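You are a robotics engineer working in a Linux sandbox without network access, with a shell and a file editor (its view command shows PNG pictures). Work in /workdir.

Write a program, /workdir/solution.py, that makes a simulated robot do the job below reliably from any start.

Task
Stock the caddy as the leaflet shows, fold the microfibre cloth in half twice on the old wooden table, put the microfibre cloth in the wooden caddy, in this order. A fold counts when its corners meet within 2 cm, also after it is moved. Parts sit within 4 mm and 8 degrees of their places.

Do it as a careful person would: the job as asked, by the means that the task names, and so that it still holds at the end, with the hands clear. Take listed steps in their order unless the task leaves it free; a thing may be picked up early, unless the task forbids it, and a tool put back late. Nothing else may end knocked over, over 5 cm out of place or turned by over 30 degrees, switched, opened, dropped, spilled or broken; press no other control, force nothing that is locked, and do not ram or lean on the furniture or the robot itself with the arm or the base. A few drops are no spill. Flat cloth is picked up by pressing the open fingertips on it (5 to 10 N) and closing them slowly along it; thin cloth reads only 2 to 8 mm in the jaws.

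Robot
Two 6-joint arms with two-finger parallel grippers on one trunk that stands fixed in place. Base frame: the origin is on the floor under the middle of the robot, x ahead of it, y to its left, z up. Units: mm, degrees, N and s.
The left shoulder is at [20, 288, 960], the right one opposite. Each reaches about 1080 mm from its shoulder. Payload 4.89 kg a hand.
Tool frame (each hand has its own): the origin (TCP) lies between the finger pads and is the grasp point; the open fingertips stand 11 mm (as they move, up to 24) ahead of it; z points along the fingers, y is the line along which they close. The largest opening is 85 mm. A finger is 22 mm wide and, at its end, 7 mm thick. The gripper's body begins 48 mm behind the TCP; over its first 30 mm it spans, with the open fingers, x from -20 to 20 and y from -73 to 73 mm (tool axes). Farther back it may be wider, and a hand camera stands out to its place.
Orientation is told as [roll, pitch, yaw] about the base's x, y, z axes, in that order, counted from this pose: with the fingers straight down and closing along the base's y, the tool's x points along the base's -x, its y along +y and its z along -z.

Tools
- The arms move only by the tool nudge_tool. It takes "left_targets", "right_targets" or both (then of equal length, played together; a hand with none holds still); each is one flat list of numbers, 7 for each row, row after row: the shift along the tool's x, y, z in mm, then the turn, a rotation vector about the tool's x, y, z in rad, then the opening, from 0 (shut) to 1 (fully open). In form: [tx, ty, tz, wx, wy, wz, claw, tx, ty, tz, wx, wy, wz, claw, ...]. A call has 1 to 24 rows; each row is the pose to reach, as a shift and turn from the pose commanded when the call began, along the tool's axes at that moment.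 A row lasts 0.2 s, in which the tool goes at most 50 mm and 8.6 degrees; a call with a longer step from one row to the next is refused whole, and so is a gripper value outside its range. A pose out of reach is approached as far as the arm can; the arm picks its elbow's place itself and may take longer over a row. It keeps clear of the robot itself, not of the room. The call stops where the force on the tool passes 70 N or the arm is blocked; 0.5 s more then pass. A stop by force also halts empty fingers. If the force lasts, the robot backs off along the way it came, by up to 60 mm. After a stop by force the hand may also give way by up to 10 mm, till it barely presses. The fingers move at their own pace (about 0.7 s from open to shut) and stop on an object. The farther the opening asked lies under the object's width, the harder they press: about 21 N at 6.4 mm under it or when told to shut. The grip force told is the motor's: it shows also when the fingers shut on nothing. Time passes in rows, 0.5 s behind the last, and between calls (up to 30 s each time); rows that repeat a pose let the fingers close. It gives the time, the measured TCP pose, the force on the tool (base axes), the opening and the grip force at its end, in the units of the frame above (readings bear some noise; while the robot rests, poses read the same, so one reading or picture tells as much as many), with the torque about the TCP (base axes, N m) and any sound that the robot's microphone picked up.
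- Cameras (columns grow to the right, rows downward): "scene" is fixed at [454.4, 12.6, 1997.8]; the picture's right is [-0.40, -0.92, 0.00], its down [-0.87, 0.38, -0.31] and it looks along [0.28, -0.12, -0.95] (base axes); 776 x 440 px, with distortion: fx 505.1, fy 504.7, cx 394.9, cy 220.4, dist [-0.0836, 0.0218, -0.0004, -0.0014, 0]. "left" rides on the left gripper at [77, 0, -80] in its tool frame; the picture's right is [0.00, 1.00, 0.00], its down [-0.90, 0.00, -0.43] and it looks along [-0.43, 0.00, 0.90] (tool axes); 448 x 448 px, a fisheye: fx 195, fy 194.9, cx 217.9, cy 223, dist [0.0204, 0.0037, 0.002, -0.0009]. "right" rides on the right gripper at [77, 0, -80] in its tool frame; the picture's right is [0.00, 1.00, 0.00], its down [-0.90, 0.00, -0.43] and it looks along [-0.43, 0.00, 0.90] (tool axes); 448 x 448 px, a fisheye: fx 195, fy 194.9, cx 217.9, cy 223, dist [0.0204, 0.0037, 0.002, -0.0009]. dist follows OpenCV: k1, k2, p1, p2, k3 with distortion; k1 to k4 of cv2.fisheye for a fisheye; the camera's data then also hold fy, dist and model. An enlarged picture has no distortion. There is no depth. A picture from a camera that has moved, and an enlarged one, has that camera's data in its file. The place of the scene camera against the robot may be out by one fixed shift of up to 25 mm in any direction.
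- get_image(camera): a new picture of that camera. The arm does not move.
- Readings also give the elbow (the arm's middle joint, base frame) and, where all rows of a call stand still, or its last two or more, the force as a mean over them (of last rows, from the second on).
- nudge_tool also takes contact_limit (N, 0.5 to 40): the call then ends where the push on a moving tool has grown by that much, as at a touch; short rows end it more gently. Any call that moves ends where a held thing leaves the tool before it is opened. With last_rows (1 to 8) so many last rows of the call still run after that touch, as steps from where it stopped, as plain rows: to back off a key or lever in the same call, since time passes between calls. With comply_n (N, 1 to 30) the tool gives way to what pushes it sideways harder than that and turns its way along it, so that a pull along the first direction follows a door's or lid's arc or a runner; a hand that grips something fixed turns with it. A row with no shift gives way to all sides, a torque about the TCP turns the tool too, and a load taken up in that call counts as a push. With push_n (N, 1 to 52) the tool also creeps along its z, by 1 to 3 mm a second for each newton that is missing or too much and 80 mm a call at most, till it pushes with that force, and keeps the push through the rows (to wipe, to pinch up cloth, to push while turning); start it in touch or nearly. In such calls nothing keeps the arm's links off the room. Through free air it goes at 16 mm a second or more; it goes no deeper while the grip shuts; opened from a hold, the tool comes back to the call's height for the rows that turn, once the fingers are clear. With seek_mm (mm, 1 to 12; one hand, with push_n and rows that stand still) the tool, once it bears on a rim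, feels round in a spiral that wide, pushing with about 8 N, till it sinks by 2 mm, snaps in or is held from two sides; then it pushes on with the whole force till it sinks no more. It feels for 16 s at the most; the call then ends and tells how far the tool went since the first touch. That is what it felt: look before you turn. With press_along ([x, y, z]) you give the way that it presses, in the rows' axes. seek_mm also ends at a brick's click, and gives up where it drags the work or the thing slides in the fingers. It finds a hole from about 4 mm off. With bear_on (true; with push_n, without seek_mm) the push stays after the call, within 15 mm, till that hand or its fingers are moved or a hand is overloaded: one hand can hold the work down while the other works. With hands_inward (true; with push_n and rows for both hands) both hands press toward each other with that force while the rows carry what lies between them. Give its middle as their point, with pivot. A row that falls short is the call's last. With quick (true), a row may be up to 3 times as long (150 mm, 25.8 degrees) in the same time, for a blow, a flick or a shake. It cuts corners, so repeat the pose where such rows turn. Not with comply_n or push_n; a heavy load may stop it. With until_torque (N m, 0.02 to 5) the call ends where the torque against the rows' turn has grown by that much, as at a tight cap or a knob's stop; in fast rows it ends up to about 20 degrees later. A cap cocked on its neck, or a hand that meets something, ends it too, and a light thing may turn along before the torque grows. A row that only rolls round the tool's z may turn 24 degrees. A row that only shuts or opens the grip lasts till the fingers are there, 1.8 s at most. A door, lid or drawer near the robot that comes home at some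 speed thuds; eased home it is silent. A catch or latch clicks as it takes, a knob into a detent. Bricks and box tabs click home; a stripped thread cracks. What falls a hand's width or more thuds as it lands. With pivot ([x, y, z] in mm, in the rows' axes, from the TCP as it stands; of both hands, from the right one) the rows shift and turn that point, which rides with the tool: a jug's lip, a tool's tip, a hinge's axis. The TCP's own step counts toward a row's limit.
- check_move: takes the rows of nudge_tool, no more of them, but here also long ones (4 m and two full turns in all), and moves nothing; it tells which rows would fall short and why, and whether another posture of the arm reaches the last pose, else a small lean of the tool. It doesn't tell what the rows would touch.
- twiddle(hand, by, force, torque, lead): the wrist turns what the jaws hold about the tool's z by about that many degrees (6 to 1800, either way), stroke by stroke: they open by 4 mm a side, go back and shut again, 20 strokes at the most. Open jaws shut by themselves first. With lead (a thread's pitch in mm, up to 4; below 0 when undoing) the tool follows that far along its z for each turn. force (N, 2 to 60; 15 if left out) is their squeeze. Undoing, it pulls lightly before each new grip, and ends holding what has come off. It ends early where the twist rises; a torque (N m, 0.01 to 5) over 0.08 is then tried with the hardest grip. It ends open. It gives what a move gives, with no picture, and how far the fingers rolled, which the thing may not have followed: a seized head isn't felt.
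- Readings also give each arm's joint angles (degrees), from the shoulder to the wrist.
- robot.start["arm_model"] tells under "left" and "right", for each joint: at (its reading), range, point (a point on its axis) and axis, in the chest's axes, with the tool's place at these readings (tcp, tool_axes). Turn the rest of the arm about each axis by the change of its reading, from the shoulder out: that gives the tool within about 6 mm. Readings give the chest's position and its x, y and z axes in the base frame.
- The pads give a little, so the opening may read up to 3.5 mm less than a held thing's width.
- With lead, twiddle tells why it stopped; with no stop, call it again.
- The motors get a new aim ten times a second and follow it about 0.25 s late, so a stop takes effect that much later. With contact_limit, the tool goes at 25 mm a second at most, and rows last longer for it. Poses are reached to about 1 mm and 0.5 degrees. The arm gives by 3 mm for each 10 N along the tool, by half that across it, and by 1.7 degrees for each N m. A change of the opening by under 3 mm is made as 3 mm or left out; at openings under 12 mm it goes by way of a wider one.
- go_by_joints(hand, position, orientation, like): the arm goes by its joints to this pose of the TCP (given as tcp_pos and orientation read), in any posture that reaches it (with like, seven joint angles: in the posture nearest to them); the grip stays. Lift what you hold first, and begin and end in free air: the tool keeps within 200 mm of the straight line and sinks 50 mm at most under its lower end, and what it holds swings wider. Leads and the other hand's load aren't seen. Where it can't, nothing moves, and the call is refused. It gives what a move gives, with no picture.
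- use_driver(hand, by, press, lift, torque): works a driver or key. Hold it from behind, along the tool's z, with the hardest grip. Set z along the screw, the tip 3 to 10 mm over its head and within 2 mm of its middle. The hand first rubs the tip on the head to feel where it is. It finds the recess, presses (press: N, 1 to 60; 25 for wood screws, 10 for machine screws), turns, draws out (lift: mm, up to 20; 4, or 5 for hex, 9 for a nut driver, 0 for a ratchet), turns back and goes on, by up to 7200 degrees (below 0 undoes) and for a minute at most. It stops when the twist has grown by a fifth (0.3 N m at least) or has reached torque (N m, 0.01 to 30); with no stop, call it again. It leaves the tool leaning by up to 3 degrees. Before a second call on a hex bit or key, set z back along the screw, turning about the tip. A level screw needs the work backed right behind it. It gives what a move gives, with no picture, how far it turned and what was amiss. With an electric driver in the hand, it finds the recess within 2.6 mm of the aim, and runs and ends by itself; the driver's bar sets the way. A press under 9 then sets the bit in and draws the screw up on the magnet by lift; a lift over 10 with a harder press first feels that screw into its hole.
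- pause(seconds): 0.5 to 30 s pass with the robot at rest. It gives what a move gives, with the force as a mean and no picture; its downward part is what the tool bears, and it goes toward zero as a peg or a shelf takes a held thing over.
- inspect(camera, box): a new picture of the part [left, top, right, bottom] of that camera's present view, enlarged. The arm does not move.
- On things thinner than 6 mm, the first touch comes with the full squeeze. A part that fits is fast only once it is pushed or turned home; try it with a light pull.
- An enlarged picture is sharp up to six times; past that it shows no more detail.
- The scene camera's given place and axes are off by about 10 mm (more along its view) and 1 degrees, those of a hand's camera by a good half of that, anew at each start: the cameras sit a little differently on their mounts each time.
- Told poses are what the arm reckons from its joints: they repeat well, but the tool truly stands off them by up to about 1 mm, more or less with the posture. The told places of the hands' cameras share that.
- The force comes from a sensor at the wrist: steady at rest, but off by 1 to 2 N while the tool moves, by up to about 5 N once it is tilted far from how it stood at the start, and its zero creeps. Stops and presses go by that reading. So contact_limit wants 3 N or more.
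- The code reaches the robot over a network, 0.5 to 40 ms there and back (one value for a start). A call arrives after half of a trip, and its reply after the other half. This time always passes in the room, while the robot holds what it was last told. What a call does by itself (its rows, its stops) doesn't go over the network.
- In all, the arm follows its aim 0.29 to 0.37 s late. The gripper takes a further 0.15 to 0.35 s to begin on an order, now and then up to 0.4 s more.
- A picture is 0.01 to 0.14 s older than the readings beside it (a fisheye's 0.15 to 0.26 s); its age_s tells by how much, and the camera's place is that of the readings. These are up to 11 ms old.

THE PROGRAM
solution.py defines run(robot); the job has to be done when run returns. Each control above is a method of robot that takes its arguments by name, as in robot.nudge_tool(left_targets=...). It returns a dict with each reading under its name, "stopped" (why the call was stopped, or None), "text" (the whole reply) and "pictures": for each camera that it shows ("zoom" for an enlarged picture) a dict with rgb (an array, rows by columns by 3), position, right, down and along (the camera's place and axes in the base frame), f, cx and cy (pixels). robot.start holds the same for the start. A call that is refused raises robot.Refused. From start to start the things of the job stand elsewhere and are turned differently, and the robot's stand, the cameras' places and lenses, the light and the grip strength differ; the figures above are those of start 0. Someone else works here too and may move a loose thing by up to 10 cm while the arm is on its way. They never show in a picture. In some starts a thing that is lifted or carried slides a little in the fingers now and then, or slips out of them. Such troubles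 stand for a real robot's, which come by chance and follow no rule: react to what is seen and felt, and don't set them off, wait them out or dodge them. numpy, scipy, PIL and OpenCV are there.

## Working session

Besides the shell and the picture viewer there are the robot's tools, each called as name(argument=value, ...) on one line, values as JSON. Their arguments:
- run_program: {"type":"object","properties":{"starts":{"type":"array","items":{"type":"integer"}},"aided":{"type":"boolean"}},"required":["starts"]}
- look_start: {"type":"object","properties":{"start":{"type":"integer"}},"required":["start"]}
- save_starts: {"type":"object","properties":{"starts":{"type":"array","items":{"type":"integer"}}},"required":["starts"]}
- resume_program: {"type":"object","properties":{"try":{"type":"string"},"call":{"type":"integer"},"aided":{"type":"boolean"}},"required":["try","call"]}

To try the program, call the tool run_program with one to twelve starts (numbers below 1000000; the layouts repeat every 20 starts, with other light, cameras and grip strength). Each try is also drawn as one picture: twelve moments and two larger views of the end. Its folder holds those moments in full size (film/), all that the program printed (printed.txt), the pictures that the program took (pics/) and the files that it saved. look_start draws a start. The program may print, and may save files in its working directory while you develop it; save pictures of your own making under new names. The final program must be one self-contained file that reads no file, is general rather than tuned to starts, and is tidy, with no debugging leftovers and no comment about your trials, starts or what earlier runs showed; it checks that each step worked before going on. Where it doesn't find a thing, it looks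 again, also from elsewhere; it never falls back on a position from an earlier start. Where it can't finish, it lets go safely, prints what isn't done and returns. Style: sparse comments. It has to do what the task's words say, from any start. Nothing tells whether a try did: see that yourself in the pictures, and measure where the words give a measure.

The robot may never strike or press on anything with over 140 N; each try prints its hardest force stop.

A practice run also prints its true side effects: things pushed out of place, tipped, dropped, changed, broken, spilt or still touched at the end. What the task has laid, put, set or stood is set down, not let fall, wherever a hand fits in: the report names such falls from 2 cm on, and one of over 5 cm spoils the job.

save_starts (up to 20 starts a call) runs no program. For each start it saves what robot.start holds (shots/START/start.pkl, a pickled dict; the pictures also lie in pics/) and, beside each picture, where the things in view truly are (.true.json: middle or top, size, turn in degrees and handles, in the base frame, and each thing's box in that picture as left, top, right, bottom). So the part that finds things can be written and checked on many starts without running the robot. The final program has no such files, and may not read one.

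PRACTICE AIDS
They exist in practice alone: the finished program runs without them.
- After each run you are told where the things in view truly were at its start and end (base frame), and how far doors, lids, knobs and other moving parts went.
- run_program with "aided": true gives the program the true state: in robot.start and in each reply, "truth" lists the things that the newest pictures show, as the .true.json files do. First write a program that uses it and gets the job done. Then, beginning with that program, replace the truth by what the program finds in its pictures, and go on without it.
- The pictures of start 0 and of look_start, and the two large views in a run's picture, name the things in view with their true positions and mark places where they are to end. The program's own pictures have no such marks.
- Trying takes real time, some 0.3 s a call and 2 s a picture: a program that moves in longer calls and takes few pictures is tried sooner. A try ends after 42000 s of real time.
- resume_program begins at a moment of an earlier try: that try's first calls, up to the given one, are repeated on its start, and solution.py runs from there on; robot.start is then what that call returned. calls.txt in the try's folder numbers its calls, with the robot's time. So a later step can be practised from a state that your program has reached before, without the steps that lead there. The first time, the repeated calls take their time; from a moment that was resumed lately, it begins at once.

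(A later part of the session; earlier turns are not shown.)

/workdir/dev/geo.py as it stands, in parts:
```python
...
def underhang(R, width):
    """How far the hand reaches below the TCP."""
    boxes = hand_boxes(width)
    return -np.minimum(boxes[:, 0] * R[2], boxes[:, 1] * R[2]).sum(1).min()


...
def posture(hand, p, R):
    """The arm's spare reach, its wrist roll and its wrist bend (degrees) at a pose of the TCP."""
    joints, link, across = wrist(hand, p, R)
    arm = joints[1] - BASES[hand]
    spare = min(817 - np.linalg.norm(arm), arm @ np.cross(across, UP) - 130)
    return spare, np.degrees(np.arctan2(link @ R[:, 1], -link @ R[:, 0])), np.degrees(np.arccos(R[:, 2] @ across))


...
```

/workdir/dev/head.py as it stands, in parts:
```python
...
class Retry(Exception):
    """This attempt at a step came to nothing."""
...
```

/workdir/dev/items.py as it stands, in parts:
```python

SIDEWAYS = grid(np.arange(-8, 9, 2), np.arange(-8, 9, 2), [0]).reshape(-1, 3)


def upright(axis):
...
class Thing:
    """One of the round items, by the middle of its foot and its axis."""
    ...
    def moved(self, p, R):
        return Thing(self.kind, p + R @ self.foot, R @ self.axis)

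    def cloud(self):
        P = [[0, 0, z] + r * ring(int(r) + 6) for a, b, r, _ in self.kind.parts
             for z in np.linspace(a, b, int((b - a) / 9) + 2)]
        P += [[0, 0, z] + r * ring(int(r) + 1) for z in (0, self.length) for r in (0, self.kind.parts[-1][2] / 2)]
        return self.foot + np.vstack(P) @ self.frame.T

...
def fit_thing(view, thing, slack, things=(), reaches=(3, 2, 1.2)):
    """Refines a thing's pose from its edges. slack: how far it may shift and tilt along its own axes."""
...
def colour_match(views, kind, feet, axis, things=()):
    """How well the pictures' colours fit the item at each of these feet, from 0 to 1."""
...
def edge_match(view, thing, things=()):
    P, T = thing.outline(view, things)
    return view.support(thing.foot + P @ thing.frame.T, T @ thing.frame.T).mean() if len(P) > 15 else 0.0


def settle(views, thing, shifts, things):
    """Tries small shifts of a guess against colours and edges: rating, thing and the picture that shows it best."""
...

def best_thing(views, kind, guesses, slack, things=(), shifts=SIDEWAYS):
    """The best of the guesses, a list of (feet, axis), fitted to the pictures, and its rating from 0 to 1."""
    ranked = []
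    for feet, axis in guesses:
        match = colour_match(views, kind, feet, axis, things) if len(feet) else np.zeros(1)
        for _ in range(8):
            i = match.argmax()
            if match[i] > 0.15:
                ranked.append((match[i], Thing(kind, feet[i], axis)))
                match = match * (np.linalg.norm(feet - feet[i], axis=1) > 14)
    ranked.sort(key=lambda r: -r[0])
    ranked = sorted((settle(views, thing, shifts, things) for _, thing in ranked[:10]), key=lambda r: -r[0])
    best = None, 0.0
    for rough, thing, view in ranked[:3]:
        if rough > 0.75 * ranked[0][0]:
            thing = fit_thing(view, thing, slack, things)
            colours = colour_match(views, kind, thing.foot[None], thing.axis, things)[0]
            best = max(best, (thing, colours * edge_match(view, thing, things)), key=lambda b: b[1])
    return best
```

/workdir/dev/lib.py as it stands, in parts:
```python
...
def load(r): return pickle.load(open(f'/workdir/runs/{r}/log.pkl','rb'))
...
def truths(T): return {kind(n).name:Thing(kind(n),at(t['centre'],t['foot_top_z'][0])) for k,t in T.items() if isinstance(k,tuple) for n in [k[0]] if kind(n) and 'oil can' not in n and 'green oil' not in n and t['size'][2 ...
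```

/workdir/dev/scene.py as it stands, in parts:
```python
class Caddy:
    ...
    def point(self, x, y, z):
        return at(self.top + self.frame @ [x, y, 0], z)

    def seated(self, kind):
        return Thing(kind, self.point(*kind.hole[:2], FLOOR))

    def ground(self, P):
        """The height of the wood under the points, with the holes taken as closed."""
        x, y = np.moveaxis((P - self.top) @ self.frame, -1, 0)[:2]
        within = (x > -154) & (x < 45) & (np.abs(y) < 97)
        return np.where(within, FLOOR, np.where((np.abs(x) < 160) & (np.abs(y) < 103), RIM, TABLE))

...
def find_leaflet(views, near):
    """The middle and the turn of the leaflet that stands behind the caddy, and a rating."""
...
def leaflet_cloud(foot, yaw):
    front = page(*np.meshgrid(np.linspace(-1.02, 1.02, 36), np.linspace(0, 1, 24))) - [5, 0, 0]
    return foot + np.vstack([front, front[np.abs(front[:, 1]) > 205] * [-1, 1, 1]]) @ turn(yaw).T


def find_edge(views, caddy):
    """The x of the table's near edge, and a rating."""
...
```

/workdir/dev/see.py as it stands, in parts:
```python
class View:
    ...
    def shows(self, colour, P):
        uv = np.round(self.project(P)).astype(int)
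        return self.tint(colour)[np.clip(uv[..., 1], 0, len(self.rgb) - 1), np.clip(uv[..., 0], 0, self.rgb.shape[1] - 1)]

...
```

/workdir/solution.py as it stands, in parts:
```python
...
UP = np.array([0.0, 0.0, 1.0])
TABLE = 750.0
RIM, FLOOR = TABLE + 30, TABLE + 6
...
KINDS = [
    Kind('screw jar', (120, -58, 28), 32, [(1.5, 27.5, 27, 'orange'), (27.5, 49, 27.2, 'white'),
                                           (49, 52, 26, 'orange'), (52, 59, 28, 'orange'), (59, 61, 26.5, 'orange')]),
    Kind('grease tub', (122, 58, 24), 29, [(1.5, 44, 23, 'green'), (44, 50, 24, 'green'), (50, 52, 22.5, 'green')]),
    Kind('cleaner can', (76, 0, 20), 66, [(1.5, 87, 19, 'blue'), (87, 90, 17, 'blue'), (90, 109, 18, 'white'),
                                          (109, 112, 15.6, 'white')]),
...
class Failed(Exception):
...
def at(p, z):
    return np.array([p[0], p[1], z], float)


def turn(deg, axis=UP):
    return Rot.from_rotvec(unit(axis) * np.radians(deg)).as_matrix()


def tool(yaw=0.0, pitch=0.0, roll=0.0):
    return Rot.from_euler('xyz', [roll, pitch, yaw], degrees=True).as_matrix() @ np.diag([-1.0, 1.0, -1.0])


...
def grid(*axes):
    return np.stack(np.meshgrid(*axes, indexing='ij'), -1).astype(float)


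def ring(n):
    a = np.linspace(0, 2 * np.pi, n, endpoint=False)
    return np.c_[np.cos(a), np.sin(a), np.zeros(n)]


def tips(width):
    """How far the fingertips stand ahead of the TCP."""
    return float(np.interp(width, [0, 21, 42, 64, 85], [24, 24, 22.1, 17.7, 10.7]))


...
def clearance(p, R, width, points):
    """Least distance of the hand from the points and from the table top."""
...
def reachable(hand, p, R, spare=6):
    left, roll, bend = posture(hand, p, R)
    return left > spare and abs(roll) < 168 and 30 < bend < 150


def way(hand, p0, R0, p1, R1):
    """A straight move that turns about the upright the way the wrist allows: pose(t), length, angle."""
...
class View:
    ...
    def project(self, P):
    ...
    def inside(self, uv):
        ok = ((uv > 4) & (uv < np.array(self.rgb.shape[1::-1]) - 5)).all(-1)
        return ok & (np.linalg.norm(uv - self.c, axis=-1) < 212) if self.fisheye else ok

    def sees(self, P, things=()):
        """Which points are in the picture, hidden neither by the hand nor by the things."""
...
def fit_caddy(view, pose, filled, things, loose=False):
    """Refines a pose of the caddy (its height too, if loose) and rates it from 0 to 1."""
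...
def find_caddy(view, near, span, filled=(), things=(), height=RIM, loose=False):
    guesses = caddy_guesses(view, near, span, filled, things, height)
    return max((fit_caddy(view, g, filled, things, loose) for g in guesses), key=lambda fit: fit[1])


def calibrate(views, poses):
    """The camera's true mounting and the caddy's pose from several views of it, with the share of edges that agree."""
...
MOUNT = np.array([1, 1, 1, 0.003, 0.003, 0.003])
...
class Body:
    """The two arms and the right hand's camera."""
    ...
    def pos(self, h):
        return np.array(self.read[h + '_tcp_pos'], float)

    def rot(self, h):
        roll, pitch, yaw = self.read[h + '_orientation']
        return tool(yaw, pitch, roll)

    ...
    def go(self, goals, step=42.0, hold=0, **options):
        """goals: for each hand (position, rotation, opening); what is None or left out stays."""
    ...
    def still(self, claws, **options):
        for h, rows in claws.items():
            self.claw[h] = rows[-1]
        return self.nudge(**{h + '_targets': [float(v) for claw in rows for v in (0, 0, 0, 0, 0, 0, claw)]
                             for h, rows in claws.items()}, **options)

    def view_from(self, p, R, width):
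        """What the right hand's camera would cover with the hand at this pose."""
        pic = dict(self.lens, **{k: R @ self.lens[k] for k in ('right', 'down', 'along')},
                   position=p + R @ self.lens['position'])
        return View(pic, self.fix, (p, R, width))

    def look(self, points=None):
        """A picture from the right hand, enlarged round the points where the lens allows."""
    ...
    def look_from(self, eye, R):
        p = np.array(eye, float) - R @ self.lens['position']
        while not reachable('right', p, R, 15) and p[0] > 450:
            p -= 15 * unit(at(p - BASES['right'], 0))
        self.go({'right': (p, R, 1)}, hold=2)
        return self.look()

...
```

```bash
cd /workdir && python - <<'E'
def sub(f,a,b):
    s=open(f).read(); assert a in s,(f,a); open(f,'w').write(s.replace(a,b,1))
f='dev/items.py'
sub(f,"SIDEWAYS = grid(np.arange(-8, 9, 2), np.arange(-8, 9, 2), [0]).reshape(-1, 3)\n","""SIDEWAYS = grid(np.arange(-8, 9, 2), np.arange(-8, 9, 2), [0]).reshape(-1, 3)
STANDING, FREE = np.array([9, 9, 0, 0, 0]), np.array([5, 5, 5, 6, 6])
""")
sub(f,"def best_thing(views, kind, guesses, slack, things=(), shifts=SIDEWAYS):","def best_thing(views, kind, guesses, slack, things=(), shifts=SIDEWAYS, keep=10):")
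sub(f,"for _, thing in ranked[:10])","for _, thing in ranked[:keep])")
open(f,'a').write('''

def fallen(kind, spots, ground):
    """Guesses for an item that lies, leans or stands on its head with its middle over one of the spots."""
    length = kind.parts[-1][1]
    along, radii = np.array([(z - length / 2, r) for a, b, r, _ in kind.parts for z in (a, (a + b) / 2, b)]).T
    guesses = [(spots + length * UP, -UP)] if length < 70 else []
    for yaw, rise in grid(np.arange(0, 360, 15), [-18, 0, 18]).reshape(-1, 2):
        axis = turn(yaw) @ turn(rise, [0, -1, 0])[:, 0]
        under = ground(spots[:, None] + np.outer(along, axis))
        middles = np.c_[spots[:, :2], (under + radii - along * axis[2]).max(1)]
        guesses.append((middles[(rise == 0) | (rise * (under[:, -1] - under[:, 0]) > 0)] - axis * length / 2, axis))
    return guesses


def held_thing(view, held, things):
    """Where the held item lies in the tool's frame now, and a rating: it may have slid or swung in the fingers."""
    p, R, _ = view.hand
    kind, grip = held.kind, held.foot + held.axis * held.kind.hold[0]
    best = held, 0.0
    for swings, sides in (([-4, 0, 4], [-2, 0, 2]), (np.arange(-40, 41, 5), np.arange(-12, 13, 3))):
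        guesses = []
        for swing in swings:
            axis = turn(swing, [0, 1, 0]) @ held.axis
            slides = grid(np.arange(-30, 7, 1.5), sides).reshape(-1, 2) @ [axis, np.cross([0, 1, 0], axis)]
            thing = Thing(kind, grip - axis * kind.hold[0], axis).moved(p, R)
            guesses.append(settle([view], thing, slides @ R.T, things))
        for _, thing, _ in sorted(guesses, key=lambda g: -g[0])[:2]:
            thing = fit_thing(view, thing, np.array([3, 3, 5, 2, 2]), things)
            rating = edge_match(view, thing, things) * colour_match([view], kind, thing.foot[None], thing.axis, things)[0]
            best = max(best, (thing.moved(-p @ R, R.T), rating), key=lambda b: b[1])
        if best[1] > 0.45:
            break
    return best
''')
E
cat > dev/bench.py <<'E'


class Bench:
    """What stands where on the table, kept up to date from the pictures."""

    def __init__(self, body):
        self.body = body
        self.loose, self.filled = {}, []
        self.caddy = self.leaflet = self.edge = None

    def things(self, but=None):
        return [t for t in [*self.loose.values(), *map(self.caddy.seated, self.filled)] if t.kind is not but]

    def obstacles(self, but=None):
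        return np.vstack([self.leaflet] + [t.cloud() for t in self.things(but)])

    def survey(self):
        """Finds the caddy, learns from it how the camera truly sits, and then finds the rest."""
        body = self.body
        for eye in ((690, -250, 1170), (640, -90, 1170), (760, -300, 1150), (600, -200, 1120)):
            body.fix = np.zeros(6)
            views = [body.look_from(eye, tool())]
            pose, rating = find_caddy(views[0], eye, 300, loose=True)
            if rating < 0.4:
                continue
            for dx, dy, z, yaw, pitch in ((60, -170, 1050, 0, 0), (40, -80, 1070, 80, 0), (-10, -40, 1040, 140, -15),
                                          (40, 60, 1040, -80, 0), (-90, 100, 1110, 10, -25)):
                views.append(body.look_from((pose[0] + dx, pose[1] + dy, z), tool(yaw, pitch)))
            poses = [find_caddy(view, pose, 30, height=pose[3], loose=True)[0] for view in views]
            body.fix, pose, agree = calibrate(views, poses)
            self.caddy = Caddy(pose)
            foot, yaw, seen = find_leaflet([views[0], views[-1]], at(pose, TABLE))
            self.leaflet = leaflet_cloud(foot, yaw)
            self.edge, sharp = find_edge(views, self.caddy)
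            note('survey', body.fix / MOUNT, pose, agree, seen, sharp)
            if agree > 0.7 and abs(pose[3] - RIM) < 4 and seen > 0.25 and sharp > 0.35:
                for kind in KINDS:
                    self.locate(views, kind, at(pose, 0) + [60, -120, 0], 380, 0.2)
                return
        raise Failed('the caddy, the leaflet and the table could not be made out')

    def locate(self, views, kind, near, span, least=0.36):
        """Looks for an item within span of a point, in any posture, and notes where it is."""
        others, seat = [self.caddy, *self.things(kind)], self.caddy.seated(kind)
        steps = np.arange(-span, span + 1, 5)
        spots = grid(near[0] + steps, near[1] + steps, [0]).reshape(-1, 3)
        spots = spots[spots[:, 0] > self.edge]
        spots[:, 2] = self.caddy.ground(spots)
        marks = spots[:, None] + grid([-12, 0, 12], [-12, 0, 12], [12, 35]).reshape(-1, 3)
        hint = np.mean([(view.shows(kind.parts[0][3], marks) * view.inside(view.project(marks))).max(1)
                        for view in views], 0)
        spots = spots[hint > 0.3]
        thing, rating = best_thing(views, kind, [(spots, UP), (seat.foot[None], UP)], STANDING, others)
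        if rating < least + 0.1:
            guesses = fallen(kind, spots[np.round(spots[:, :2].sum(1) / 5) % 2 == 0], self.caddy.ground)
            other, better = best_thing(views, kind, guesses, FREE, others, keep=40)
            if better > max(rating + 0.05, 0.33):
                thing, rating = other, better
        note('locate', kind.name, len(views), span, rating, thing=thing)
        if rating < least:
            return False
        self.forget(kind)
        if thing.stands and np.linalg.norm(thing.foot - seat.foot) < 5:
            self.filled.append(kind)
        else:
            self.loose[kind] = thing
        return True

    def forget(self, kind):
        self.loose.pop(kind, None)
        self.filled = [other for other in self.filled if other is not kind]

    def follow_caddy(self, view, held=()):
        """Finds the caddy anew, in case it was moved; tells whether the picture shows it."""
        things = [*self.loose.values(), *held]
        pose, rating = fit_caddy(view, self.caddy.pose, self.filled, [*self.things(), *held])
        if rating < 0.8:
            other = find_caddy(view, pose, 130, self.filled, things, pose[3])[0]
            other, better = fit_caddy(view, other, self.filled, things + [*map(Caddy(other).seated, self.filled)])
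            if better > rating + 0.08:
                pose, rating = other, better
        note('caddy', rating, caddy=pose)
        if rating > 0.5:
            self.caddy = Caddy(pose)
        return rating > 0.5

    def follow_things(self, view, but=None, held=()):
        """Looks for the loose items near the hand that are no longer where they were."""
        for kind, thing in list(self.loose.items()):
            others = [self.caddy, *self.things(kind), *held]
            spine = thing.foot + np.outer([0.1, 0.5, 0.9], thing.axis) * thing.length
            if kind is not but and np.linalg.norm(thing.middle - view.eye) < 380 and view.sees(spine, others).all():
                match = colour_match([view], kind, thing.foot[None], thing.axis, others)[0]
                if match * edge_match(view, thing, others) < 0.2:
                    self.locate([view], kind, thing.middle, 130, 0.42)
E
cat > dev/stock.py <<'E'


def in_hand(kind, pitch, depth):
    """An item in the tool's frame, gripped at an angle to its axis with the fingertips that far past it."""
    R = tool(0, pitch)
    p = kind.hold[0] * UP - (tips(kind.hold[1]) - depth) * R[:, 2]
    return Thing(kind, -p @ R, UP @ R)


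def best_pose(held, thing, gap, points, now, shown=False):
    """The hand's best pose for having the held item where the thing is: score, position and rotation."""
    best = -100.0, None, None
    shut = held.kind.hold[1]
    points = points[np.linalg.norm(points - thing.middle, axis=1) < 520]
    for angle in np.arange(0, 360, 7.5):
        R = thing.frame @ turn(angle) @ held.frame.T
        p = thing.foot - R @ held.foot
        top = at(p, ABOVE_ALL + max(underhang(R, shut), p[2] - thing.cloud()[:, 2].min()))
        if R[2, 2] > -0.46 or abs(R[2, 1]) > 0.3 or not (reachable('right', p, R) and reachable('right', top, R)):
            continue
        cost = 0.02 * way('right', p, now, p, R)[2] + 15 * abs(R[2, 1])
        if shown:
            cost += 8 * shown(p, R)
        room = 16.0
        for lift, width in ((0, shut + gap), (0, shut), (25, shut + gap), (55, shut + gap), (90, shut + gap)):
            if room - cost > best[0]:
                room = min(room, clearance(p + lift * UP, R, width, points))
        if room > 2.5 and room - cost > best[0]:
            best = room - cost, p, R
    return best


class Stocker:
    """Puts the items in their holes with the right hand."""

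    def __init__(self, bench):
        self.bench, self.body = bench, bench.body
        self.held = None

    def pose(self):
        return self.body.pos('right'), self.body.rot('right')

    def carried(self):
        return [self.held.moved(*self.pose())] if self.held else []

    def move(self, *stops, **options):
        """Moves through the stops and tells whether it got there; a lost item ends the attempt."""
        stopped = self.body.go(*({'right': stop} for stop in stops), **options)
        if self.held and (self.body.width('right') < 4 or 'left the tool' in (stopped or '')):
            self.held = None
            raise Retry('it slipped from the fingers')
        return not stopped

    def travel(self, p, R, claw=None):
        """Goes to above a pose by the lowest way that is clear."""
        p0, R0 = self.pose()
        points, width = self.bench.obstacles(), max(self.body.width('right'), 85 * (claw or 0))
        spine = self.held.foot + np.outer(np.linspace(0.1, 0.9, 5), self.held.axis) * self.held.length if self.held else None

        def level(R, rise):
            if self.held:
                return RIM + 15 + rise + max(underhang(R, width), -(self.held.cloud() @ R[2]).min())
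            return ABOVE_ALL + rise + underhang(R, width)

        def room(p, R):
            gap = clearance(p, R, width, points) - 100 * (not reachable('right', p, R, 2))
            if self.held:
                gap = min(gap, cdist(p + spine @ R.T, points).min() - self.held.radius - 5,
                          p[2] - level(R, -28))
            return min(gap, 25)

        best = -np.inf, None
        for pull, rise in grid([0, 70, 140], np.arange(0, 121 if self.held else 41, 20)).reshape(-1, 2):
            a, b = at(p0, max(p0[2], level(R0, rise))), at(p, level(R, rise))
            stops = [(a, R0), (a - [pull, 0, 0], R0), (b - [pull, 0, 0], R), (b, R)]
            score = min(room(*pose(t)) for one, two in zip(stops, stops[1:])
                        for pose, length, angle in [way('right', *one, *two)]
                        for t in np.linspace(0, 1, int(length / 25 + angle / 15) + 2)) - 0.02 * rise - 0.02 * pull
            best = max(best, (score, stops), key=lambda b: b[0])
        stops = best[1]
        note('travel', best[0], stops[0][0], stops[1][0][0] - stops[0][0][0], stops[3][0])
        if best[0] < 0 or not self.move(stops[0], *[(*stop, claw) for stop in stops[1:]], step=24 if self.held else 42, hold=2):
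            raise Retry('no clear way')

    def goals(self, kind):
        """Where an item may be put: in its hole, else stood or laid in the compartment to be gripped anew."""
        caddy = self.bench.caddy
        back = -caddy.frame[:, 0]
        lying = caddy.point(-55, 0, FLOOR + kind.hold[1] / 2) - back * kind.parts[-1][1] / 2
        return [caddy.seated(kind), Thing(kind, caddy.point(-65, 0, FLOOR)), Thing(kind, lying, back)]

    def plan_placing(self, held, goal, now):
        bench, kind = self.bench, held.kind
        rim = at(goal.foot, RIM) + kind.hole[2] * ring(12)

        def hidden(p, R):
            lift = (RIM + 7 - FLOOR) * UP
            return 1 - self.body.view_from(p + lift, R, kind.hold[1]).sees(rim, bench.things(kind)).mean()

        return best_pose(held, goal, 8, np.vstack([bench.obstacles(kind), bench.caddy.cloud()]), now, hidden)

    def plan_grip(self, thing):
        """The best grip of an item: how it will lie in the hand, the hand's pose and which goal it is good for."""
        kind, now = thing.kind, self.pose()[1]
        points = np.vstack([self.bench.obstacles(kind), self.bench.caddy.cloud()])
        pitches = (0, 12, 24, 34) if thing.stands else (30, 38, 45, 52, 60, 75, 90, 105, 120, 135, 150)
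        plans = []
        for pitch in {side * pitch for pitch in pitches for side in (-1, 1)}:
            for depth in (10,) if thing.stands else (10, 5, 1):
                held = in_hand(kind, pitch, depth)
                score, p, R = best_pose(held, thing, 16, points, now)
                if p is None:
                    continue
                for i, goal in enumerate(self.goals(kind)):
                    placing = self.plan_placing(held, goal, R)[0]
                    if placing > -100 and (np.linalg.norm(goal.middle - thing.middle) > 25 or goal.axis @ thing.axis < 0.9):
                        plans.append((score + placing - 0.2 * abs(pitch) * thing.stands + 0.6 * depth - 25 * i, held, p, R, i))
                        break
        if not plans:
            raise Retry('no grip within reach')
        note('plan', len(plans), max(p[0] for p in plans))
        return max(plans, key=lambda plan: plan[0])[1:]

    def search(self, kind, near):
        """Looks for an item from more and more places."""
        bench, views = self.bench, []
        bench.forget(kind)
        x, y = np.clip(near[:2], [540, -420], [800, 100])
        for eye, yaw in (((x - 50, y, 1090), 0), ((x, y - 110, 1090), 70), ((x, y + 110, 1090), -70), ((560, -400, 1130), 0),
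                         ((820, -380, 1120), 0), ((700, 130, 1150), 0), ((690, -150, 1170), 120)):
            views.append(self.body.look_from(eye, tool(yaw)))
            bench.follow_caddy(views[-1])
            if len(views) > 1 and bench.locate(views[-3:], kind, (x, y), 450):
                return bench.follow_things(views[-1], kind)
        raise Retry('it is nowhere to be seen')

    def sight(self, kind):
        """Looks at an item from close by; tells whether it is where it was thought to be."""
        bench, view, before = self.bench, self.body.look(), self.bench.loose[kind]
        bench.follow_caddy(view)
        if not any(bench.locate([view], kind, before.middle, span) for span in (15, 130)) or kind in bench.filled:
            raise Retry('it is not where it was')
        bench.follow_things(view, kind)
        return np.linalg.norm(bench.loose[kind].middle - before.middle) < 8

    def pick(self, kind):
        """Grips an item; returns which goal it is to go to."""
        bench, body = self.bench, self.body
        claw = (kind.hold[1] + 16) / 85
        for turn_ in range(5):
            held, p, R, goal = self.plan_grip(bench.loose[kind])
            if not turn_ or max(way('right', *self.pose(), at(p, body.pos('right')[2]), R)[1:]) > 12:
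                self.travel(p, R, claw)
                self.sight(kind)
                continue
            over = bench.loose[kind].cloud()[:, 2].max() + 8 + tips(85 * claw)
            if self.move((at(p, body.pos('right')[2]), R), hold=1) and self.move((at(p, over),), contact_limit=4) and self.sight(kind):
                p = p + at(bench.loose[kind].middle - held.moved(p, R).middle, 0)
                break
        else:
            raise Retry('it does not keep still')
        if not (self.move((at(p, over),), hold=1) and self.move((p,), contact_limit=4)) and body.pos('right')[2] > p[2] + 4:
            raise Retry('the fingers met something')
        body.still({'right': [0] * 4})
        note('grip', body.width('right'), body.read['right_finger_force'], body.read['right_contact_force'])
        if abs(body.width('right') - kind.hold[1] + 2) > 6:
            raise Retry('the grip missed')
        thing = bench.loose.pop(kind)
        p, R = self.pose()
        seen = thing.moved(-p @ R, R.T)
        self.held = Thing(kind, seen.foot * [1, 0, 1], seen.axis * [1, 0, 1])
        return goal

    def aim(self, goal):
        """Looks at the caddy and at the held item; returns the hand's pose that brings the item to its goal."""
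        bench, kind = self.bench, self.held.kind
        view = self.body.look()
        found = bench.follow_caddy(view, self.carried())
        bench.follow_things(view, held=self.carried())
        held, rating = held_thing(self.body.look(self.carried()[0].cloud()), self.held, [bench.caddy, *bench.things()])
        note('held', rating, held.foot - self.held.foot, np.degrees(held.axis - self.held.axis), thing=held.moved(*self.pose()))
        if rating > 0.25:
            self.held = held
        return found, *self.plan_placing(self.held, self.goals(kind)[goal], self.pose()[1])[1:]

    def place(self, goal):
        """Brings the held item to its goal and lets go of it there."""
        bench, body, kind = self.bench, self.body, self.held.kind
        found, (_, p, R) = False, self.plan_placing(self.held, self.goals(kind)[goal], self.pose()[1])
        for _ in range(10):
            if p is None:
                goal = min(goal + 1, 2)
                found, p, R = self.aim(goal)
                continue
            over = p + (RIM + 7 - FLOOR) * UP
            _, off, angle = way('right', *self.pose(), at(p, body.pos('right')[2]), R)
            if not found or max(off, angle) > 9:
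                self.travel(p, R)
            elif body.pos('right')[2] > over[2] + 8:
                self.move((at(p, body.pos('right')[2]), R), hold=1)
                self.move((over,), contact_limit=4)
            elif self.lower(p, R, goal == 0):
                break
            found, p, R = self.aim(goal)
        else:
            raise Failed(f'the {kind.name} would not go in')
        thing, self.held = self.carried()[0], None
        body.still({'right': [(kind.hold[1] + 8) / 85] * 5})
        self.rise()
        if goal == 0:
            bench.filled.append(kind)
        else:
            bench.loose[kind] = thing

    def lower(self, p, R, hole):
        """Lowers the held item till it touches; tells whether it is down."""
        body = self.body
        self.move((at(p, body.pos('right')[2]), R), hold=2)
        self.move((p - 6 * UP,), contact_limit=4)
        note('lower', body.pos('right')[2] - p[2], body.read['right_contact_force'])
        if hole and body.pos('right')[2] > p[2] + 8:
            body.still({'right': [0, 0]}, push_n=8, seek_mm=5, press_along=(-UP @ R).tolist())
            note('seek', body.pos('right') - p, body.read['right_contact_force'])
        if body.pos('right')[2] < p[2] + 12:
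            return True
        self.move((at(body.pos('right'), p[2] + RIM + 7 - FLOOR),), step=10, hold=2)
        return False

    def rise(self):
        p, R = self.pose()
        self.move((at(p, max(p[2], ABOVE_ALL + underhang(R, 0))),), step=25)

    def stock(self, kind):
        bench, trouble = self.bench, None
        near = bench.caddy.top + [0, -200, 0]
        for _ in range(8):
            try:
                if kind not in bench.loose and kind not in bench.filled:
                    self.search(kind, near)
                if kind in bench.filled:
                    return
                self.place(self.pick(kind))
            except Retry as error:
                note('RETRY', kind.name, error)
                trouble, near = error, self.body.pos('right')
                if self.held:
                    raise Failed(f'{kind.name}: {error}')
                self.body.still({'right': [(kind.hold[1] + 16) / 85] * 4})
                self.rise()
                bench.forget(kind)
        raise Failed(f'{kind.name}: {trouble}')
E
cat > dev/spy.py <<'E'

# ---- development only ----
import pickle, time, traceback
np.set_printoptions(precision=1, suppress=True, linewidth=200)
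LOG=[]; TT={}; TAG=['']; OUT=[]; CLOCK=[0]; NCALL=[0]
def say(*a):
    OUT.append(f'{NCALL[0]:3d} {CLOCK[0]:5.0f} '+' '.join(f'{x:.2f}' if isinstance(x,(float,np.floating)) else str(x) for x in a))
def true_of(kind):
    return ([t for (n,top),t in TT.items() if not top and n.endswith(kind.name)]+[None])[0]
def note(*a,thing=None,caddy=None):
    a=list(a)
    if thing is not None:
        t=true_of(thing.kind); a+=[thing.middle,'tilt',round(float(np.degrees(np.arccos(np.clip(thing.axis[2],-1,1)))),1)]
        if t: a+=['err',thing.middle-t['centre'],t['tilt']]
    if caddy is not None:
        t=TT.get(('wooden caddy',False)); a+=[caddy]
        if t: a+=['err',caddy[:3]-[*t['centre'][:2],t['yaw']+90]]
    if LOG: LOG[-1].setdefault('notes',[]).append(a[:3]); LOG[-1]['tag']=LOG[-1]['tag'] or ' '.join(map(str,a[:2]))
    say(*a)
class Spy:
    def __init__(s, robot):
        s.r=robot; s.start=robot.start; s.Refused=robot.Refused; s.last=dict(robot.start); s.note(robot.start)
    def note(s, r):
        CLOCK[0]=r.get('clock',CLOCK[0])
        for t in r.get('truth') or []:
            k=t['name'],'top' in t; old=TT.get(k); TT[k]=t
            if old and 'centre' in t and old['centre'][2]<812 and t['centre'][2]<812 and np.linalg.norm(np.subtract(old['centre'],t['centre']))>4: say('   TRUTH moved',t['name'],old['centre'],t['centre'],t.get('tilt'))
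        if 'clock' in r and 'right_tcp_pos' in r: s.last=r
        if r.get('stopped') and 'as much as was asked' not in r['stopped']: say('   STOP', r['stopped'][:110], r.get('right_tcp_pos'))
        for k in r:
            if 'heard' in k or 'reach' in k: say('   ', k, r[k])
    def __getattr__(s, name):
        def call(**kw):
            r=getattr(s.r,name)(**kw); NCALL[0]+=1; s.note(r)
            if name in('get_image','inspect'):
                L=s.last; o=L['right_orientation']
                LOG.append(dict(tag=TAG[0],t=L['clock'],n=NCALL[0],pic=next(iter(r['pictures'].values())),p=np.array(L['right_tcp_pos']),R=tool(o[2],o[1],o[0]),w=L['right_gripper_width'],truth=r.get('truth'),left=(L['left_tcp_pos'],L['left_orientation'])))
            return r
        return call
def dump(**kw):
    TT.update(kw); pickle.dump((LOG,TT),open('log.pkl','wb')); open('notes.txt','w').write('\n'.join(OUT)+'\n')
E
cat > dev/e11.py <<'E'
def run(robot):
    robot=Spy(robot); body=Body(robot); bench=Bench(body); t0=time.process_time()
    try:
        body.go({'left':((420,520,1080),tool(),1)})
        bench.survey(); st=Stocker(bench)
        for kind in KINDS:
            say('=====',kind.name); st.stock(kind)
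        body.look_from(at(bench.caddy.top,1100),tool())
    except Exception: say(traceback.format_exc()); print(traceback.format_exc()[-300:])
    print('cpu',time.process_time()-t0)
    dump(fix=body.fix,pose=bench.caddy.pose)
E
cat > dev/mk.sh <<'E'
#!/bin/bash
cd /workdir/dev; for f in "$@"; do cat $f.py; done > ../solution.py; cd ..; python -m pyflakes solution.py 2>/dev/null | head; python -c "import solution"
E
dev/mk.sh head geo see items scene body bench stock spy e11
```

```text
bash: dev/mk.sh: Permission denied
```

```bash
cd /workdir && chmod +x dev/mk.sh && dev/mk.sh head geo see items scene body bench stock spy e11 && cat > dev/t_plan.py <<'E'
import os; os.environ['PARTS']='head geo see items scene body bench stock'
exec(open('dev/lib.py').read())
import json
NOTES=[]
def note(*a,**k): NOTES.append(a)
class Fake:
    def __init__(s,st): s.start=st
class FB(Body):
    def play(s,paths,**o):
        for h,path in paths.items():
            for p,R,c in path:
                if not reachable(h,p,R,0): print('   unreachable',p,posture(h,p,R)); break
            p,R,c=path[-1]; e=Rot.from_matrix(R@np.diag([-1,1,-1])).as_euler('xyz',degrees=True)
            s.read[h+'_tcp_pos']=p; s.read[h+'_orientation']=e; s.claw[h]=c
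def world(s):
    st=pickle.load(open(f'shots/{s}/start.pkl','rb')); T={}
    for c in ('scene','left','right'):
        for f in __import__('glob').glob(f'shots/{s}/pics/*{c}.true.json'):
            for t in json.load(open(f))['things']: T[t['name'],'top' in t]=t
    b=FB(Fake(st)); be=Bench(b); c=T['wooden caddy',False]
    be.caddy=Caddy([*c['centre'][:2],c['yaw']+90,780]); be.edge=T['old wooden table',True]['top'][0]-401
    l=T.get(('leaflet',False)); be.leaflet=leaflet_cloud(at(l['centre'],750),(l['yaw']+45)%90-45) if l else leaflet_cloud(at([be.edge+590,50],750),0)
    be.loose={kind(n):t for n,t in truths(T).items()}
    return b,be
if __name__=='__main__':
  for s in map(int,sys.argv[1:]):
    b,be=world(s); S=Stocker(be); out=[]; t0=time.time()
    for k in KINDS:
        if k not in be.loose: out.append('?'); be.filled.append(k); continue
        try:
            held,p,R,g=S.plan_grip(be.loose[k]); S.travel(p,R,.7); t1=NOTES[-1][1]; S.move((p,R)); be.loose.pop(k); S.held=held; b.read['right_gripper_width']=k.hold[1]
            sc,p2,R2=S.plan_placing(held,S.goals(k)[g],R); S.travel(p2,R2); t2=NOTES[-1]; foot=S.carried()[0].foot[2]; S.move((p2,R2)); S.held=None; S.rise(); be.filled.append(k)
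            out.append(f'{k.name[:3]} p{np.degrees(np.arccos(-R[2,2])):.0f} g{g} s{sc:.0f} t{t1:.0f}/{t2[1]:.0f} z{foot:.0f}')
        except Retry as e: out.append(f'{k.name} {e}'); S.held=None
    print(s,' | '.join(out),round(time.time()-t0))
E
python dev/t_plan.py 0 1 2 3 4 5 6 7 8 9 & python dev/t_plan.py 10 11 12 13 14 15 16 17 18 19; wait
```

```text
10 scr p0 g0 s8 t25/24 z855 | gre p0 g0 s5 t25/24 z855 | cle p12 g0 s16 t25/24 z855 | oil p0 g0 s11 t25/24 z855 | tor p0 g0 s16 t25/23 z875 | bru p0 g0 s14 t25/23 z835 15
11 scr p0 g0 s8 t25/23 z915 | gre p0 g0 s5 t25/23 z895 | cle p0 g0 s16 t25/24 z835 | oil p0 g0 s10 t25/24 z855 | tor p0 g0 s16 t25/23 z895 | bru p0 g0 s13 t25/23 z915 15
12 scr p0 g0 s8 t25/25 z815 | gre p0 g0 s5 t25/23 z795 | cle p0 g0 s16 t25/24 z855 | oil p0 g0 s11 t25/24 z855 | tor p0 g0 s16 t25/23 z875 | bru p0 g0 s13 t25/23 z835 14
13 scr p0 g0 s8 t25/23 z915 | gre p0 g0 s5 t25/23 z875 | cle p0 g0 s16 t25/24 z855 | oil p0 g0 s11 t25/24 z855 | tor p0 g0 s16 t25/23 z875 | bru p0 g0 s13 t25/23 z835 14
14 scr p0 g0 s8 t25/23 z895 | gre p0 g0 s5 t25/25 z795 | cle p0 g0 s16 t25/24 z835 | oil p0 g0 s10 t25/24 z855 | tor p24 g0 s14 t25/23 z875 | bru p0 g0 s13 t25/23 z835 14
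15 scr p0 g0 s8 t25/23 z915 | gre p0 g0 s5 t25/24 z835 | cle p0 g0 s16 t25/24 z855 | oil p0 g0 s9 t25/24 z855 | tor p0 g0 s16 t25/23 z875 | bru p0 g0 s13 t25/23 z835 16
16 scr p0 g0 s8 t25/23 z915 | gre p0 g0 s5 t25/24 z855 | cle p0 g0 s16 t25/24 z855 | oil p0 g0 s10 t25/23 z875 | tor p0 g0 s16 t25/23 z875 | bru p0 g0 s14 t25/23 z895 14
17 scr p0 g0 s8 t25/23 z895 | gre p0 g0 s5 t25/24 z855 | cle p34 g0 s16 t13/4 z915 | oil p0 g0 s11 t25/23 z875 | tor p0 g0 s16 t25/23 z875 | bru p0 g0 s13 t25/23 z835 12
18 scr p0 g0 s8 t25/23 z915 | gre p12 g0 s2 t25/24 z855 | cle p0 g0 s16 t25/24 z835 | oil p12 g0 s12 t25/24 z855 | tor p12 g0 s16 t25/23 z915 | bru pnan g0 s14 t25/23 z895 13
19 scr p0 g0 s8 t25/25 z815 | gre p12 g0 s1 t25/23 z875 | cle p24 g0 s16 t22/23 z915 | oil p0 g0 s10 t25/23 z895 | tor p12 g0 s15 t25/23 z875 | bru p0 g0 s13 t25/23 z835 12
0 scr p0 g0 s8 t25/23 z915 | gre p0 g0 s5 t25/23 z915 | cle p0 g0 s16 t25/24 z835 | oil p12 g0 s13 t25/24 z855 | tor p0 g0 s16 t25/23 z875 | bru p0 g0 s13 t25/23 z835 15
1 scr p0 g0 s8 t25/23 z915 | gre p0 g0 s5 t25/24 z795 | cle p12 g0 s16 t25/23 z895 | oil p0 g0 s11 t25/24 z855 | tor p12 g0 s16 t25/23 z875 | bru p0 g0 s13 t25/23 z895 13
2 scr p0 g0 s8 t25/23 z915 | gre p0 g0 s5 t25/23 z875 | cle p0 g0 s16 t25/24 z855 | oil p0 g0 s9 t25/23 z895 | tor p0 g0 s16 t25/23 z875 | bru p0 g0 s13 t25/23 z895 15
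3 scr p0 g0 s8 t25/25 z795 | gre p12 g0 s3 t25/23 z895 | cle p0 g0 s16 t25/24 z855 | oil p0 g0 s9 t25/24 z855 | tor p0 g0 s16 t25/23 z915 | bru p0 g0 s13 t25/23 z835 15
4 scr p0 g0 s8 t25/23 z895 | gre p0 g0 s5 t25/25 z795 | cle p24 g0 s16 t25/23 z895 | oil p0 g0 s11 t25/24 z855 | tor p0 g0 s16 t25/23 z875 | bru p0 g0 s14 t25/23 z835 14
5 scr p0 g0 s8 t25/24 z855 | gre p0 g0 s5 t25/24 z855 | cle p0 g0 s16 t25/24 z855 | oil p0 g0 s11 t25/23 z895 | tor p0 g0 s16 t25/23 z875 | bru p0 g0 s13 t25/23 z835 15
6 scr p0 g0 s8 t25/24 z835 | gre p0 g0 s5 t25/23 z875 | cle p0 g0 s16 t25/24 z835 | oil p0 g0 s11 t25/24 z855 | tor p0 g0 s16 t25/23 z875 | bru p0 g0 s14 t25/23 z895 15
7 scr p0 g0 s8 t25/23 z915 | gre p0 g0 s5 t25/22 z915 | cle p0 g0 s16 t25/24 z855 | oil p24 g0 s11 t25/23 z915 | tor p12 g0 s16 t25/23 z875 | bru p0 g0 s14 t25/23 z835 13
8 scr p0 g0 s8 t25/24 z815 | gre p0 g0 s5 t25/23 z875 | cle p12 g0 s16 t25/24 z855 | oil p24 g0 s13 t25/23 z915 | tor p0 g0 s16 t25/23 z875 | bru p0 g0 s13 t25/23 z835 12
9 scr p0 g0 s8 t25/23 z915 | gre p0 g0 s5 t25/23 z875 | cle p0 g0 s16 t25/24 z855 | oil p0 g0 s11 t25/24 z855 | tor p0 g0 s16 t25/23 z915 | bru p0 g0 s13 t25/23 z835 15/workdir/dev/t_plan.py:33: RuntimeWarning: invalid value encountered in arccos
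  out.append(f'{k.name[:3]} p{np.degrees(np.arccos(-R[2,2])):.0f} g{g} s{sc:.0f} t{t1:.0f}/{t2[1]:.0f} z{foot:.0f}')
```

run_program(starts=[0,2,17,19], aided=true)

```text
start 0: the program ran to its end; ended at 257 s after 135 calls; force stops 0; side effects: none; picture: runs/017_start0/film.png
truly, at the start (base frame, mm): wooden caddy middle [730.0, -178.0, 765.0], turned -90.0 degrees; orange screw jar middle [574.0, -337.0, 780.0], turned 13.0 degrees; green grease tub middle [591.0, -418.0, 776.0], turned -176.0 degrees; blue cleaner can middle [662.0, -322.0, 806.0], turned -71.0 degrees; yellow oil bottle middle [955.0, -360.0, 801.0], turned -166.0 degrees; small black torch middle [817.0, -436.0, 809.0], turned 41.0 degrees; red round brush middle [727.0, -393.0, 803.0], turned -77.0 degrees; microfibre cloth middle [700.0, 125.0, 753.0], its own corners [[553.0, 310.0, 754.0], [519.0, -11.0, 753.0], [839.0, -53.0, 754.0], [874.0, 269.0, 753.0]], 100% lying open; old wooden table top [890.0, 150.0, 750.0], turned -90.0 degrees; wooden caddy top [676.0, -177.0, 756.0], turned -90.0 degrees
truly, at the end (base frame, mm): wooden caddy middle [731.0, -179.0, 765.0], turned -91.0 degrees; orange screw jar middle [850.0, -239.0, 786.0], turned 12.0 degrees; green grease tub middle [854.0, -123.0, 782.0], turned -176.0 degrees; blue cleaner can middle [807.0, -180.0, 812.0], turned -79.0 degrees; yellow oil bottle middle [798.0, -256.0, 807.0], turned -174.0 degrees; small black torch middle [869.0, -181.0, 815.0], turned 50.0 degrees; red round brush middle [801.0, -104.0, 809.0], turned -151.0 degrees; microfibre cloth middle [700.0, 125.0, 753.0], its own corners [[553.0, 310.0, 754.0], [519.0, -11.0, 753.0], [839.0, -53.0, 754.0], [874.0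, 269.0, 753.0]], 100% lying open; old wooden table top [890.0, 150.0, 750.0], turned -90.0 degrees; wooden caddy top [676.0, -178.0, 756.0], turned -91.0 degrees; vice jaw middle [490.0, 630.0, 820.0], slid to 0.0 (shut 0.0, open 80.0); vice screw bar middle [415.0, 630.0, 796.0], turned to 0.0 degrees (shut 0.0, open 200.0); leaflet middle [1104.0, -16.0, 883.0], turned -88.0 degrees
truly, parts that move: vice jaw slides from 0 (shut) to 80 (open) mm: 0 at the start, 0 to 0 on the way, 0 at the end; vice screw bar turns from 0 (shut) to 200 (open) degrees: 0 at the start, 0 to 0 on the way, 0 at the end
cpu 44.135564593000005

start 2: the program crashed; ended at 296 s after 158 calls; force stops 0; side effects: none; picture: runs/017_start2/film.png
truly, at the start (base frame, mm): wooden caddy middle [631.0, -246.0, 765.0], turned -91.0 degrees; orange screw jar middle [488.0, -464.0, 780.0], turned 3.0 degrees; green grease tub middle [612.0, -403.0, 776.0], turned -90.0 degrees; blue cleaner can middle [855.0, -442.0, 806.0], turned 109.0 degrees; yellow oil bottle middle [487.0, -388.0, 801.0], turned 18.0 degrees; small black torch middle [702.0, -410.0, 809.0], turned 39.0 degrees; red round brush middle [553.0, -385.0, 803.0], turned -89.0 degrees; microfibre cloth middle [661.0, 97.0, 753.0], its own corners [[479.0, 248.0, 754.0], [510.0, -73.0, 753.0], [832.0, -49.0, 754.0], [801.0, 273.0, 753.0]], 100% lying open; old wooden table top [840.0, 100.0, 750.0], turned -90.0 degrees; wooden caddy top [576.0, -245.0, 756.0], turned -91.0 degrees; leaflet middle [1005.0, -156.0, 883.0], turned -101.0 degrees
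truly, at the end (base frame, mm): wooden caddy middle [631.0, -246.0, 765.0], turned -91.0 degrees; orange screw jar middle [749.0, -306.0, 786.0], turned -4.0 degrees; green grease tub middle [753.0, -190.0, 782.0], turned -90.0 degrees; blue cleaner can middle [707.0, -248.0, 812.0], turned 108.0 degrees; yellow oil bottle middle [698.0, -324.0, 807.0], turned 17.0 degrees; small black torch middle [769.0, -247.0, 815.0], turned 46.0 degrees; red round brush middle [700.0, -172.0, 809.0], turned 169.0 degrees; microfibre cloth middle [661.0, 97.0, 753.0], its own corners [[479.0, 248.0, 754.0], [510.0, -73.0, 753.0], [832.0, -49.0, 754.0], [801.0, 273.0, 753.0]], 100% lying open; old wooden table top [840.0, 100.0, 750.0], turned -90.0 degrees; wooden caddy top [576.0, -245.0, 756.0], turned -91.0 degrees; vice jaw middle [440.0, 580.0, 820.0], slid to 0.0 (shut 0.0, open 80.0); leaflet middle [1005.0, -156.0, 883.0], turned -101.0 degrees
truly, parts that move: vice jaw slides from 0 (shut) to 80 (open) mm: 0 at the start, 0 to 0 on the way, 0 at the end; vice screw bar turns from 0 (shut) to 200 (open) degrees: 0 at the start, 0 to 0 on the way, 0 at the end
cpu 60.861313423
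Traceback (most recent call last):
  File "solution.py", line 1189, in run
    dump(fix=body.fix,pose=bench.caddy.pose)
    ~~~~^^^^^^^^^^^^^^^^^^^^^^^^^^^^^^^^^^^^
  File "solution.py", line 1178, in dump
    TT.update(kw); pickle.dump((LOG,TT),open('log.pkl','wb')); open('notes.txt','w').write('\n'.join(OUT)+'\n')
                   ~~~~~~~~~~~^^^^^^^^^^^^^^^^^^^^^^^^^^^^^^^
_pickle.PicklingError: Can't pickle <class '<run_path>.Retry'>: import of module '<run_path>' failed

start 17: the program ran to its end; ended at 256 s after 134 calls; force stops 0; side effects: none; picture: runs/017_start17/film.png
truly, at the start (base frame, mm): wooden caddy middle [696.0, -102.0, 765.0], turned -90.0 degrees; orange screw jar middle [554.0, -321.0, 780.0], turned 178.0 degrees; green grease tub middle [634.0, -286.0, 776.0], turned -100.0 degrees; blue cleaner can middle [1018.0, -168.0, 806.0], turned 13.0 degrees; yellow oil bottle middle [787.0, -295.0, 801.0], turned 60.0 degrees; small black torch middle [860.0, -284.0, 809.0], turned -162.0 degrees; red round brush middle [735.0, -269.0, 803.0], turned -85.0 degrees; microfibre cloth middle [752.0, 223.0, 753.0], its own corners [[584.0, 390.0, 754.0], [587.0, 66.0, 753.0], [910.0, 63.0, 753.0], [907.0, 386.0, 753.0]], 100% lying open; old wooden table top [890.0, 250.0, 750.0], turned -90.0 degrees; wooden caddy top [641.0, -102.0, 756.0], turned -90.0 degrees
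truly, at the end (base frame, mm): wooden caddy middle [696.0, -102.0, 765.0], turned -90.0 degrees; orange screw jar middle [815.0, -160.0, 786.0], turned 178.0 degrees; green grease tub middle [817.0, -44.0, 782.0], turned -100.0 degrees; blue cleaner can middle [772.0, -102.0, 812.0], turned 28.0 degrees; yellow oil bottle middle [765.0, -178.0, 807.0], turned 90.0 degrees; small black torch middle [834.0, -101.0, 815.0], turned -162.0 degrees; red round brush middle [766.0, -26.0, 809.0], turned -160.0 degrees; microfibre cloth middle [752.0, 223.0, 753.0], its own corners [[584.0, 390.0, 754.0], [587.0, 66.0, 753.0], [910.0, 63.0, 753.0], [907.0, 386.0, 753.0]], 100% lying open; old wooden table top [890.0, 250.0, 750.0], turned -90.0 degrees; wooden caddy top [641.0, -102.0, 756.0], turned -90.0 degrees; vice jaw middle [490.0, 730.0, 820.0], slid to 0.0 (shut 0.0, open 80.0); vice screw bar middle [415.0, 730.0, 796.0], turned to 0.0 degrees (shut 0.0, open 200.0); leaflet middle [1023.0, 98.0, 883.0], turned -93.0 degrees
truly, parts that move: vice jaw slides from 0 (shut) to 80 (open) mm: 0 at the start, 0 to 0 on the way, 0 at the end; vice screw bar turns from 0 (shut) to 200 (open) degrees: 0 at the start, 0 to 0 on the way, 0 at the end
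cpu 45.555815037

start 19: the program crashed; ended at 265 s after 137 calls; force stops 0; side effects: none; picture: runs/017_start19/film.png
truly, at the start (base frame, mm): wooden caddy middle [762.0, -96.0, 765.0], turned -91.0 degrees; orange screw jar middle [629.0, -278.0, 780.0], turned -50.0 degrees; green grease tub middle [830.0, -306.0, 776.0], turned -79.0 degrees; blue cleaner can middle [987.0, -277.0, 806.0], turned 95.0 degrees; yellow oil bottle middle [896.0, -319.0, 801.0], turned -89.0 degrees; small black torch middle [913.0, -247.0, 809.0], turned -14.0 degrees; red round brush middle [756.0, -321.0, 803.0], turned -90.0 degrees; microfibre cloth middle [772.0, 272.0, 753.0], its own corners [[642.0, 469.0, 754.0], [579.0, 152.0, 753.0], [895.0, 83.0, 754.0], [958.0, 400.0, 753.0]], 100% lying open; old wooden table top [940.0, 250.0, 750.0], turned -90.0 degrees; wooden caddy top [707.0, -95.0, 756.0], turned -91.0 degrees
truly, at the end (base frame, mm): wooden caddy middle [762.0, -96.0, 765.0], turned -91.0 degrees; orange screw jar middle [880.0, -157.0, 786.0], turned -64.0 degrees; green grease tub middle [885.0, -40.0, 782.0], turned -124.0 degrees; blue cleaner can middle [987.0, -277.0, 806.0], turned 95.0 degrees; yellow oil bottle middle [896.0, -319.0, 801.0], turned -89.0 degrees; small black torch middle [913.0, -247.0, 809.0], turned -14.0 degrees; red round brush middle [756.0, -321.0, 803.0], turned -90.0 degrees; microfibre cloth middle [772.0, 272.0, 753.0], its own corners [[642.0, 469.0, 754.0], [579.0, 152.0, 753.0], [895.0, 83.0, 754.0], [958.0, 400.0, 753.0]], 100% lying open; old wooden table top [940.0, 250.0, 750.0], turned -90.0 degrees; wooden caddy top [707.0, -95.0, 756.0], turned -91.0 degrees; leaflet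 middle [1104.0, 36.0, 883.0], turned -76.0 degrees; vice jaw middle [540.0, 730.0, 820.0], slid to 0.0 (shut 0.0, open 80.0); vice screw bar middle [465.0, 730.0, 796.0], turned to 0.0 degrees (shut 0.0, open 200.0)
truly, parts that move: vice jaw slides from 0 (shut) to 80 (open) mm: 0 at the start, 0 to 0 on the way, 0 at the end; vice screw bar turns from 0 (shut) to 200 (open) degrees: 0 at the start, 0 to 0 on the way, 0 at the end
aceback (most recent call last):
  File "solution.py", line 1185, in run
    say('=====',kind.name); st.stock(kind)
                            ~~~~~~~~^^^^^^
  File "solution.py", line 1137, in stock
    raise Failed(f'{kind.name}: {trouble}')
<run_path>.Failed: cleaner can: it is not where it was

cpu 47.235045076
Traceback (most recent call last):
  File "solution.py", line 1189, in run
    dump(fix=body.fix,pose=bench.caddy.pose)
    ~~~~^^^^^^^^^^^^^^^^^^^^^^^^^^^^^^^^^^^^
  File "solution.py", line 1178, in dump
    TT.update(kw); pickle.dump((LOG,TT),open('log.pkl','wb')); open('notes.txt','w').write('\n'.join(OUT)+'\n')
                   ~~~~~~~~~~~^^^^^^^^^^^^^^^^^^^^^^^^^^^^^^^
_pickle.PicklingError: Can't pickle <class '<run_path>.Retry'>: import of module '<run_path>' failed
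```

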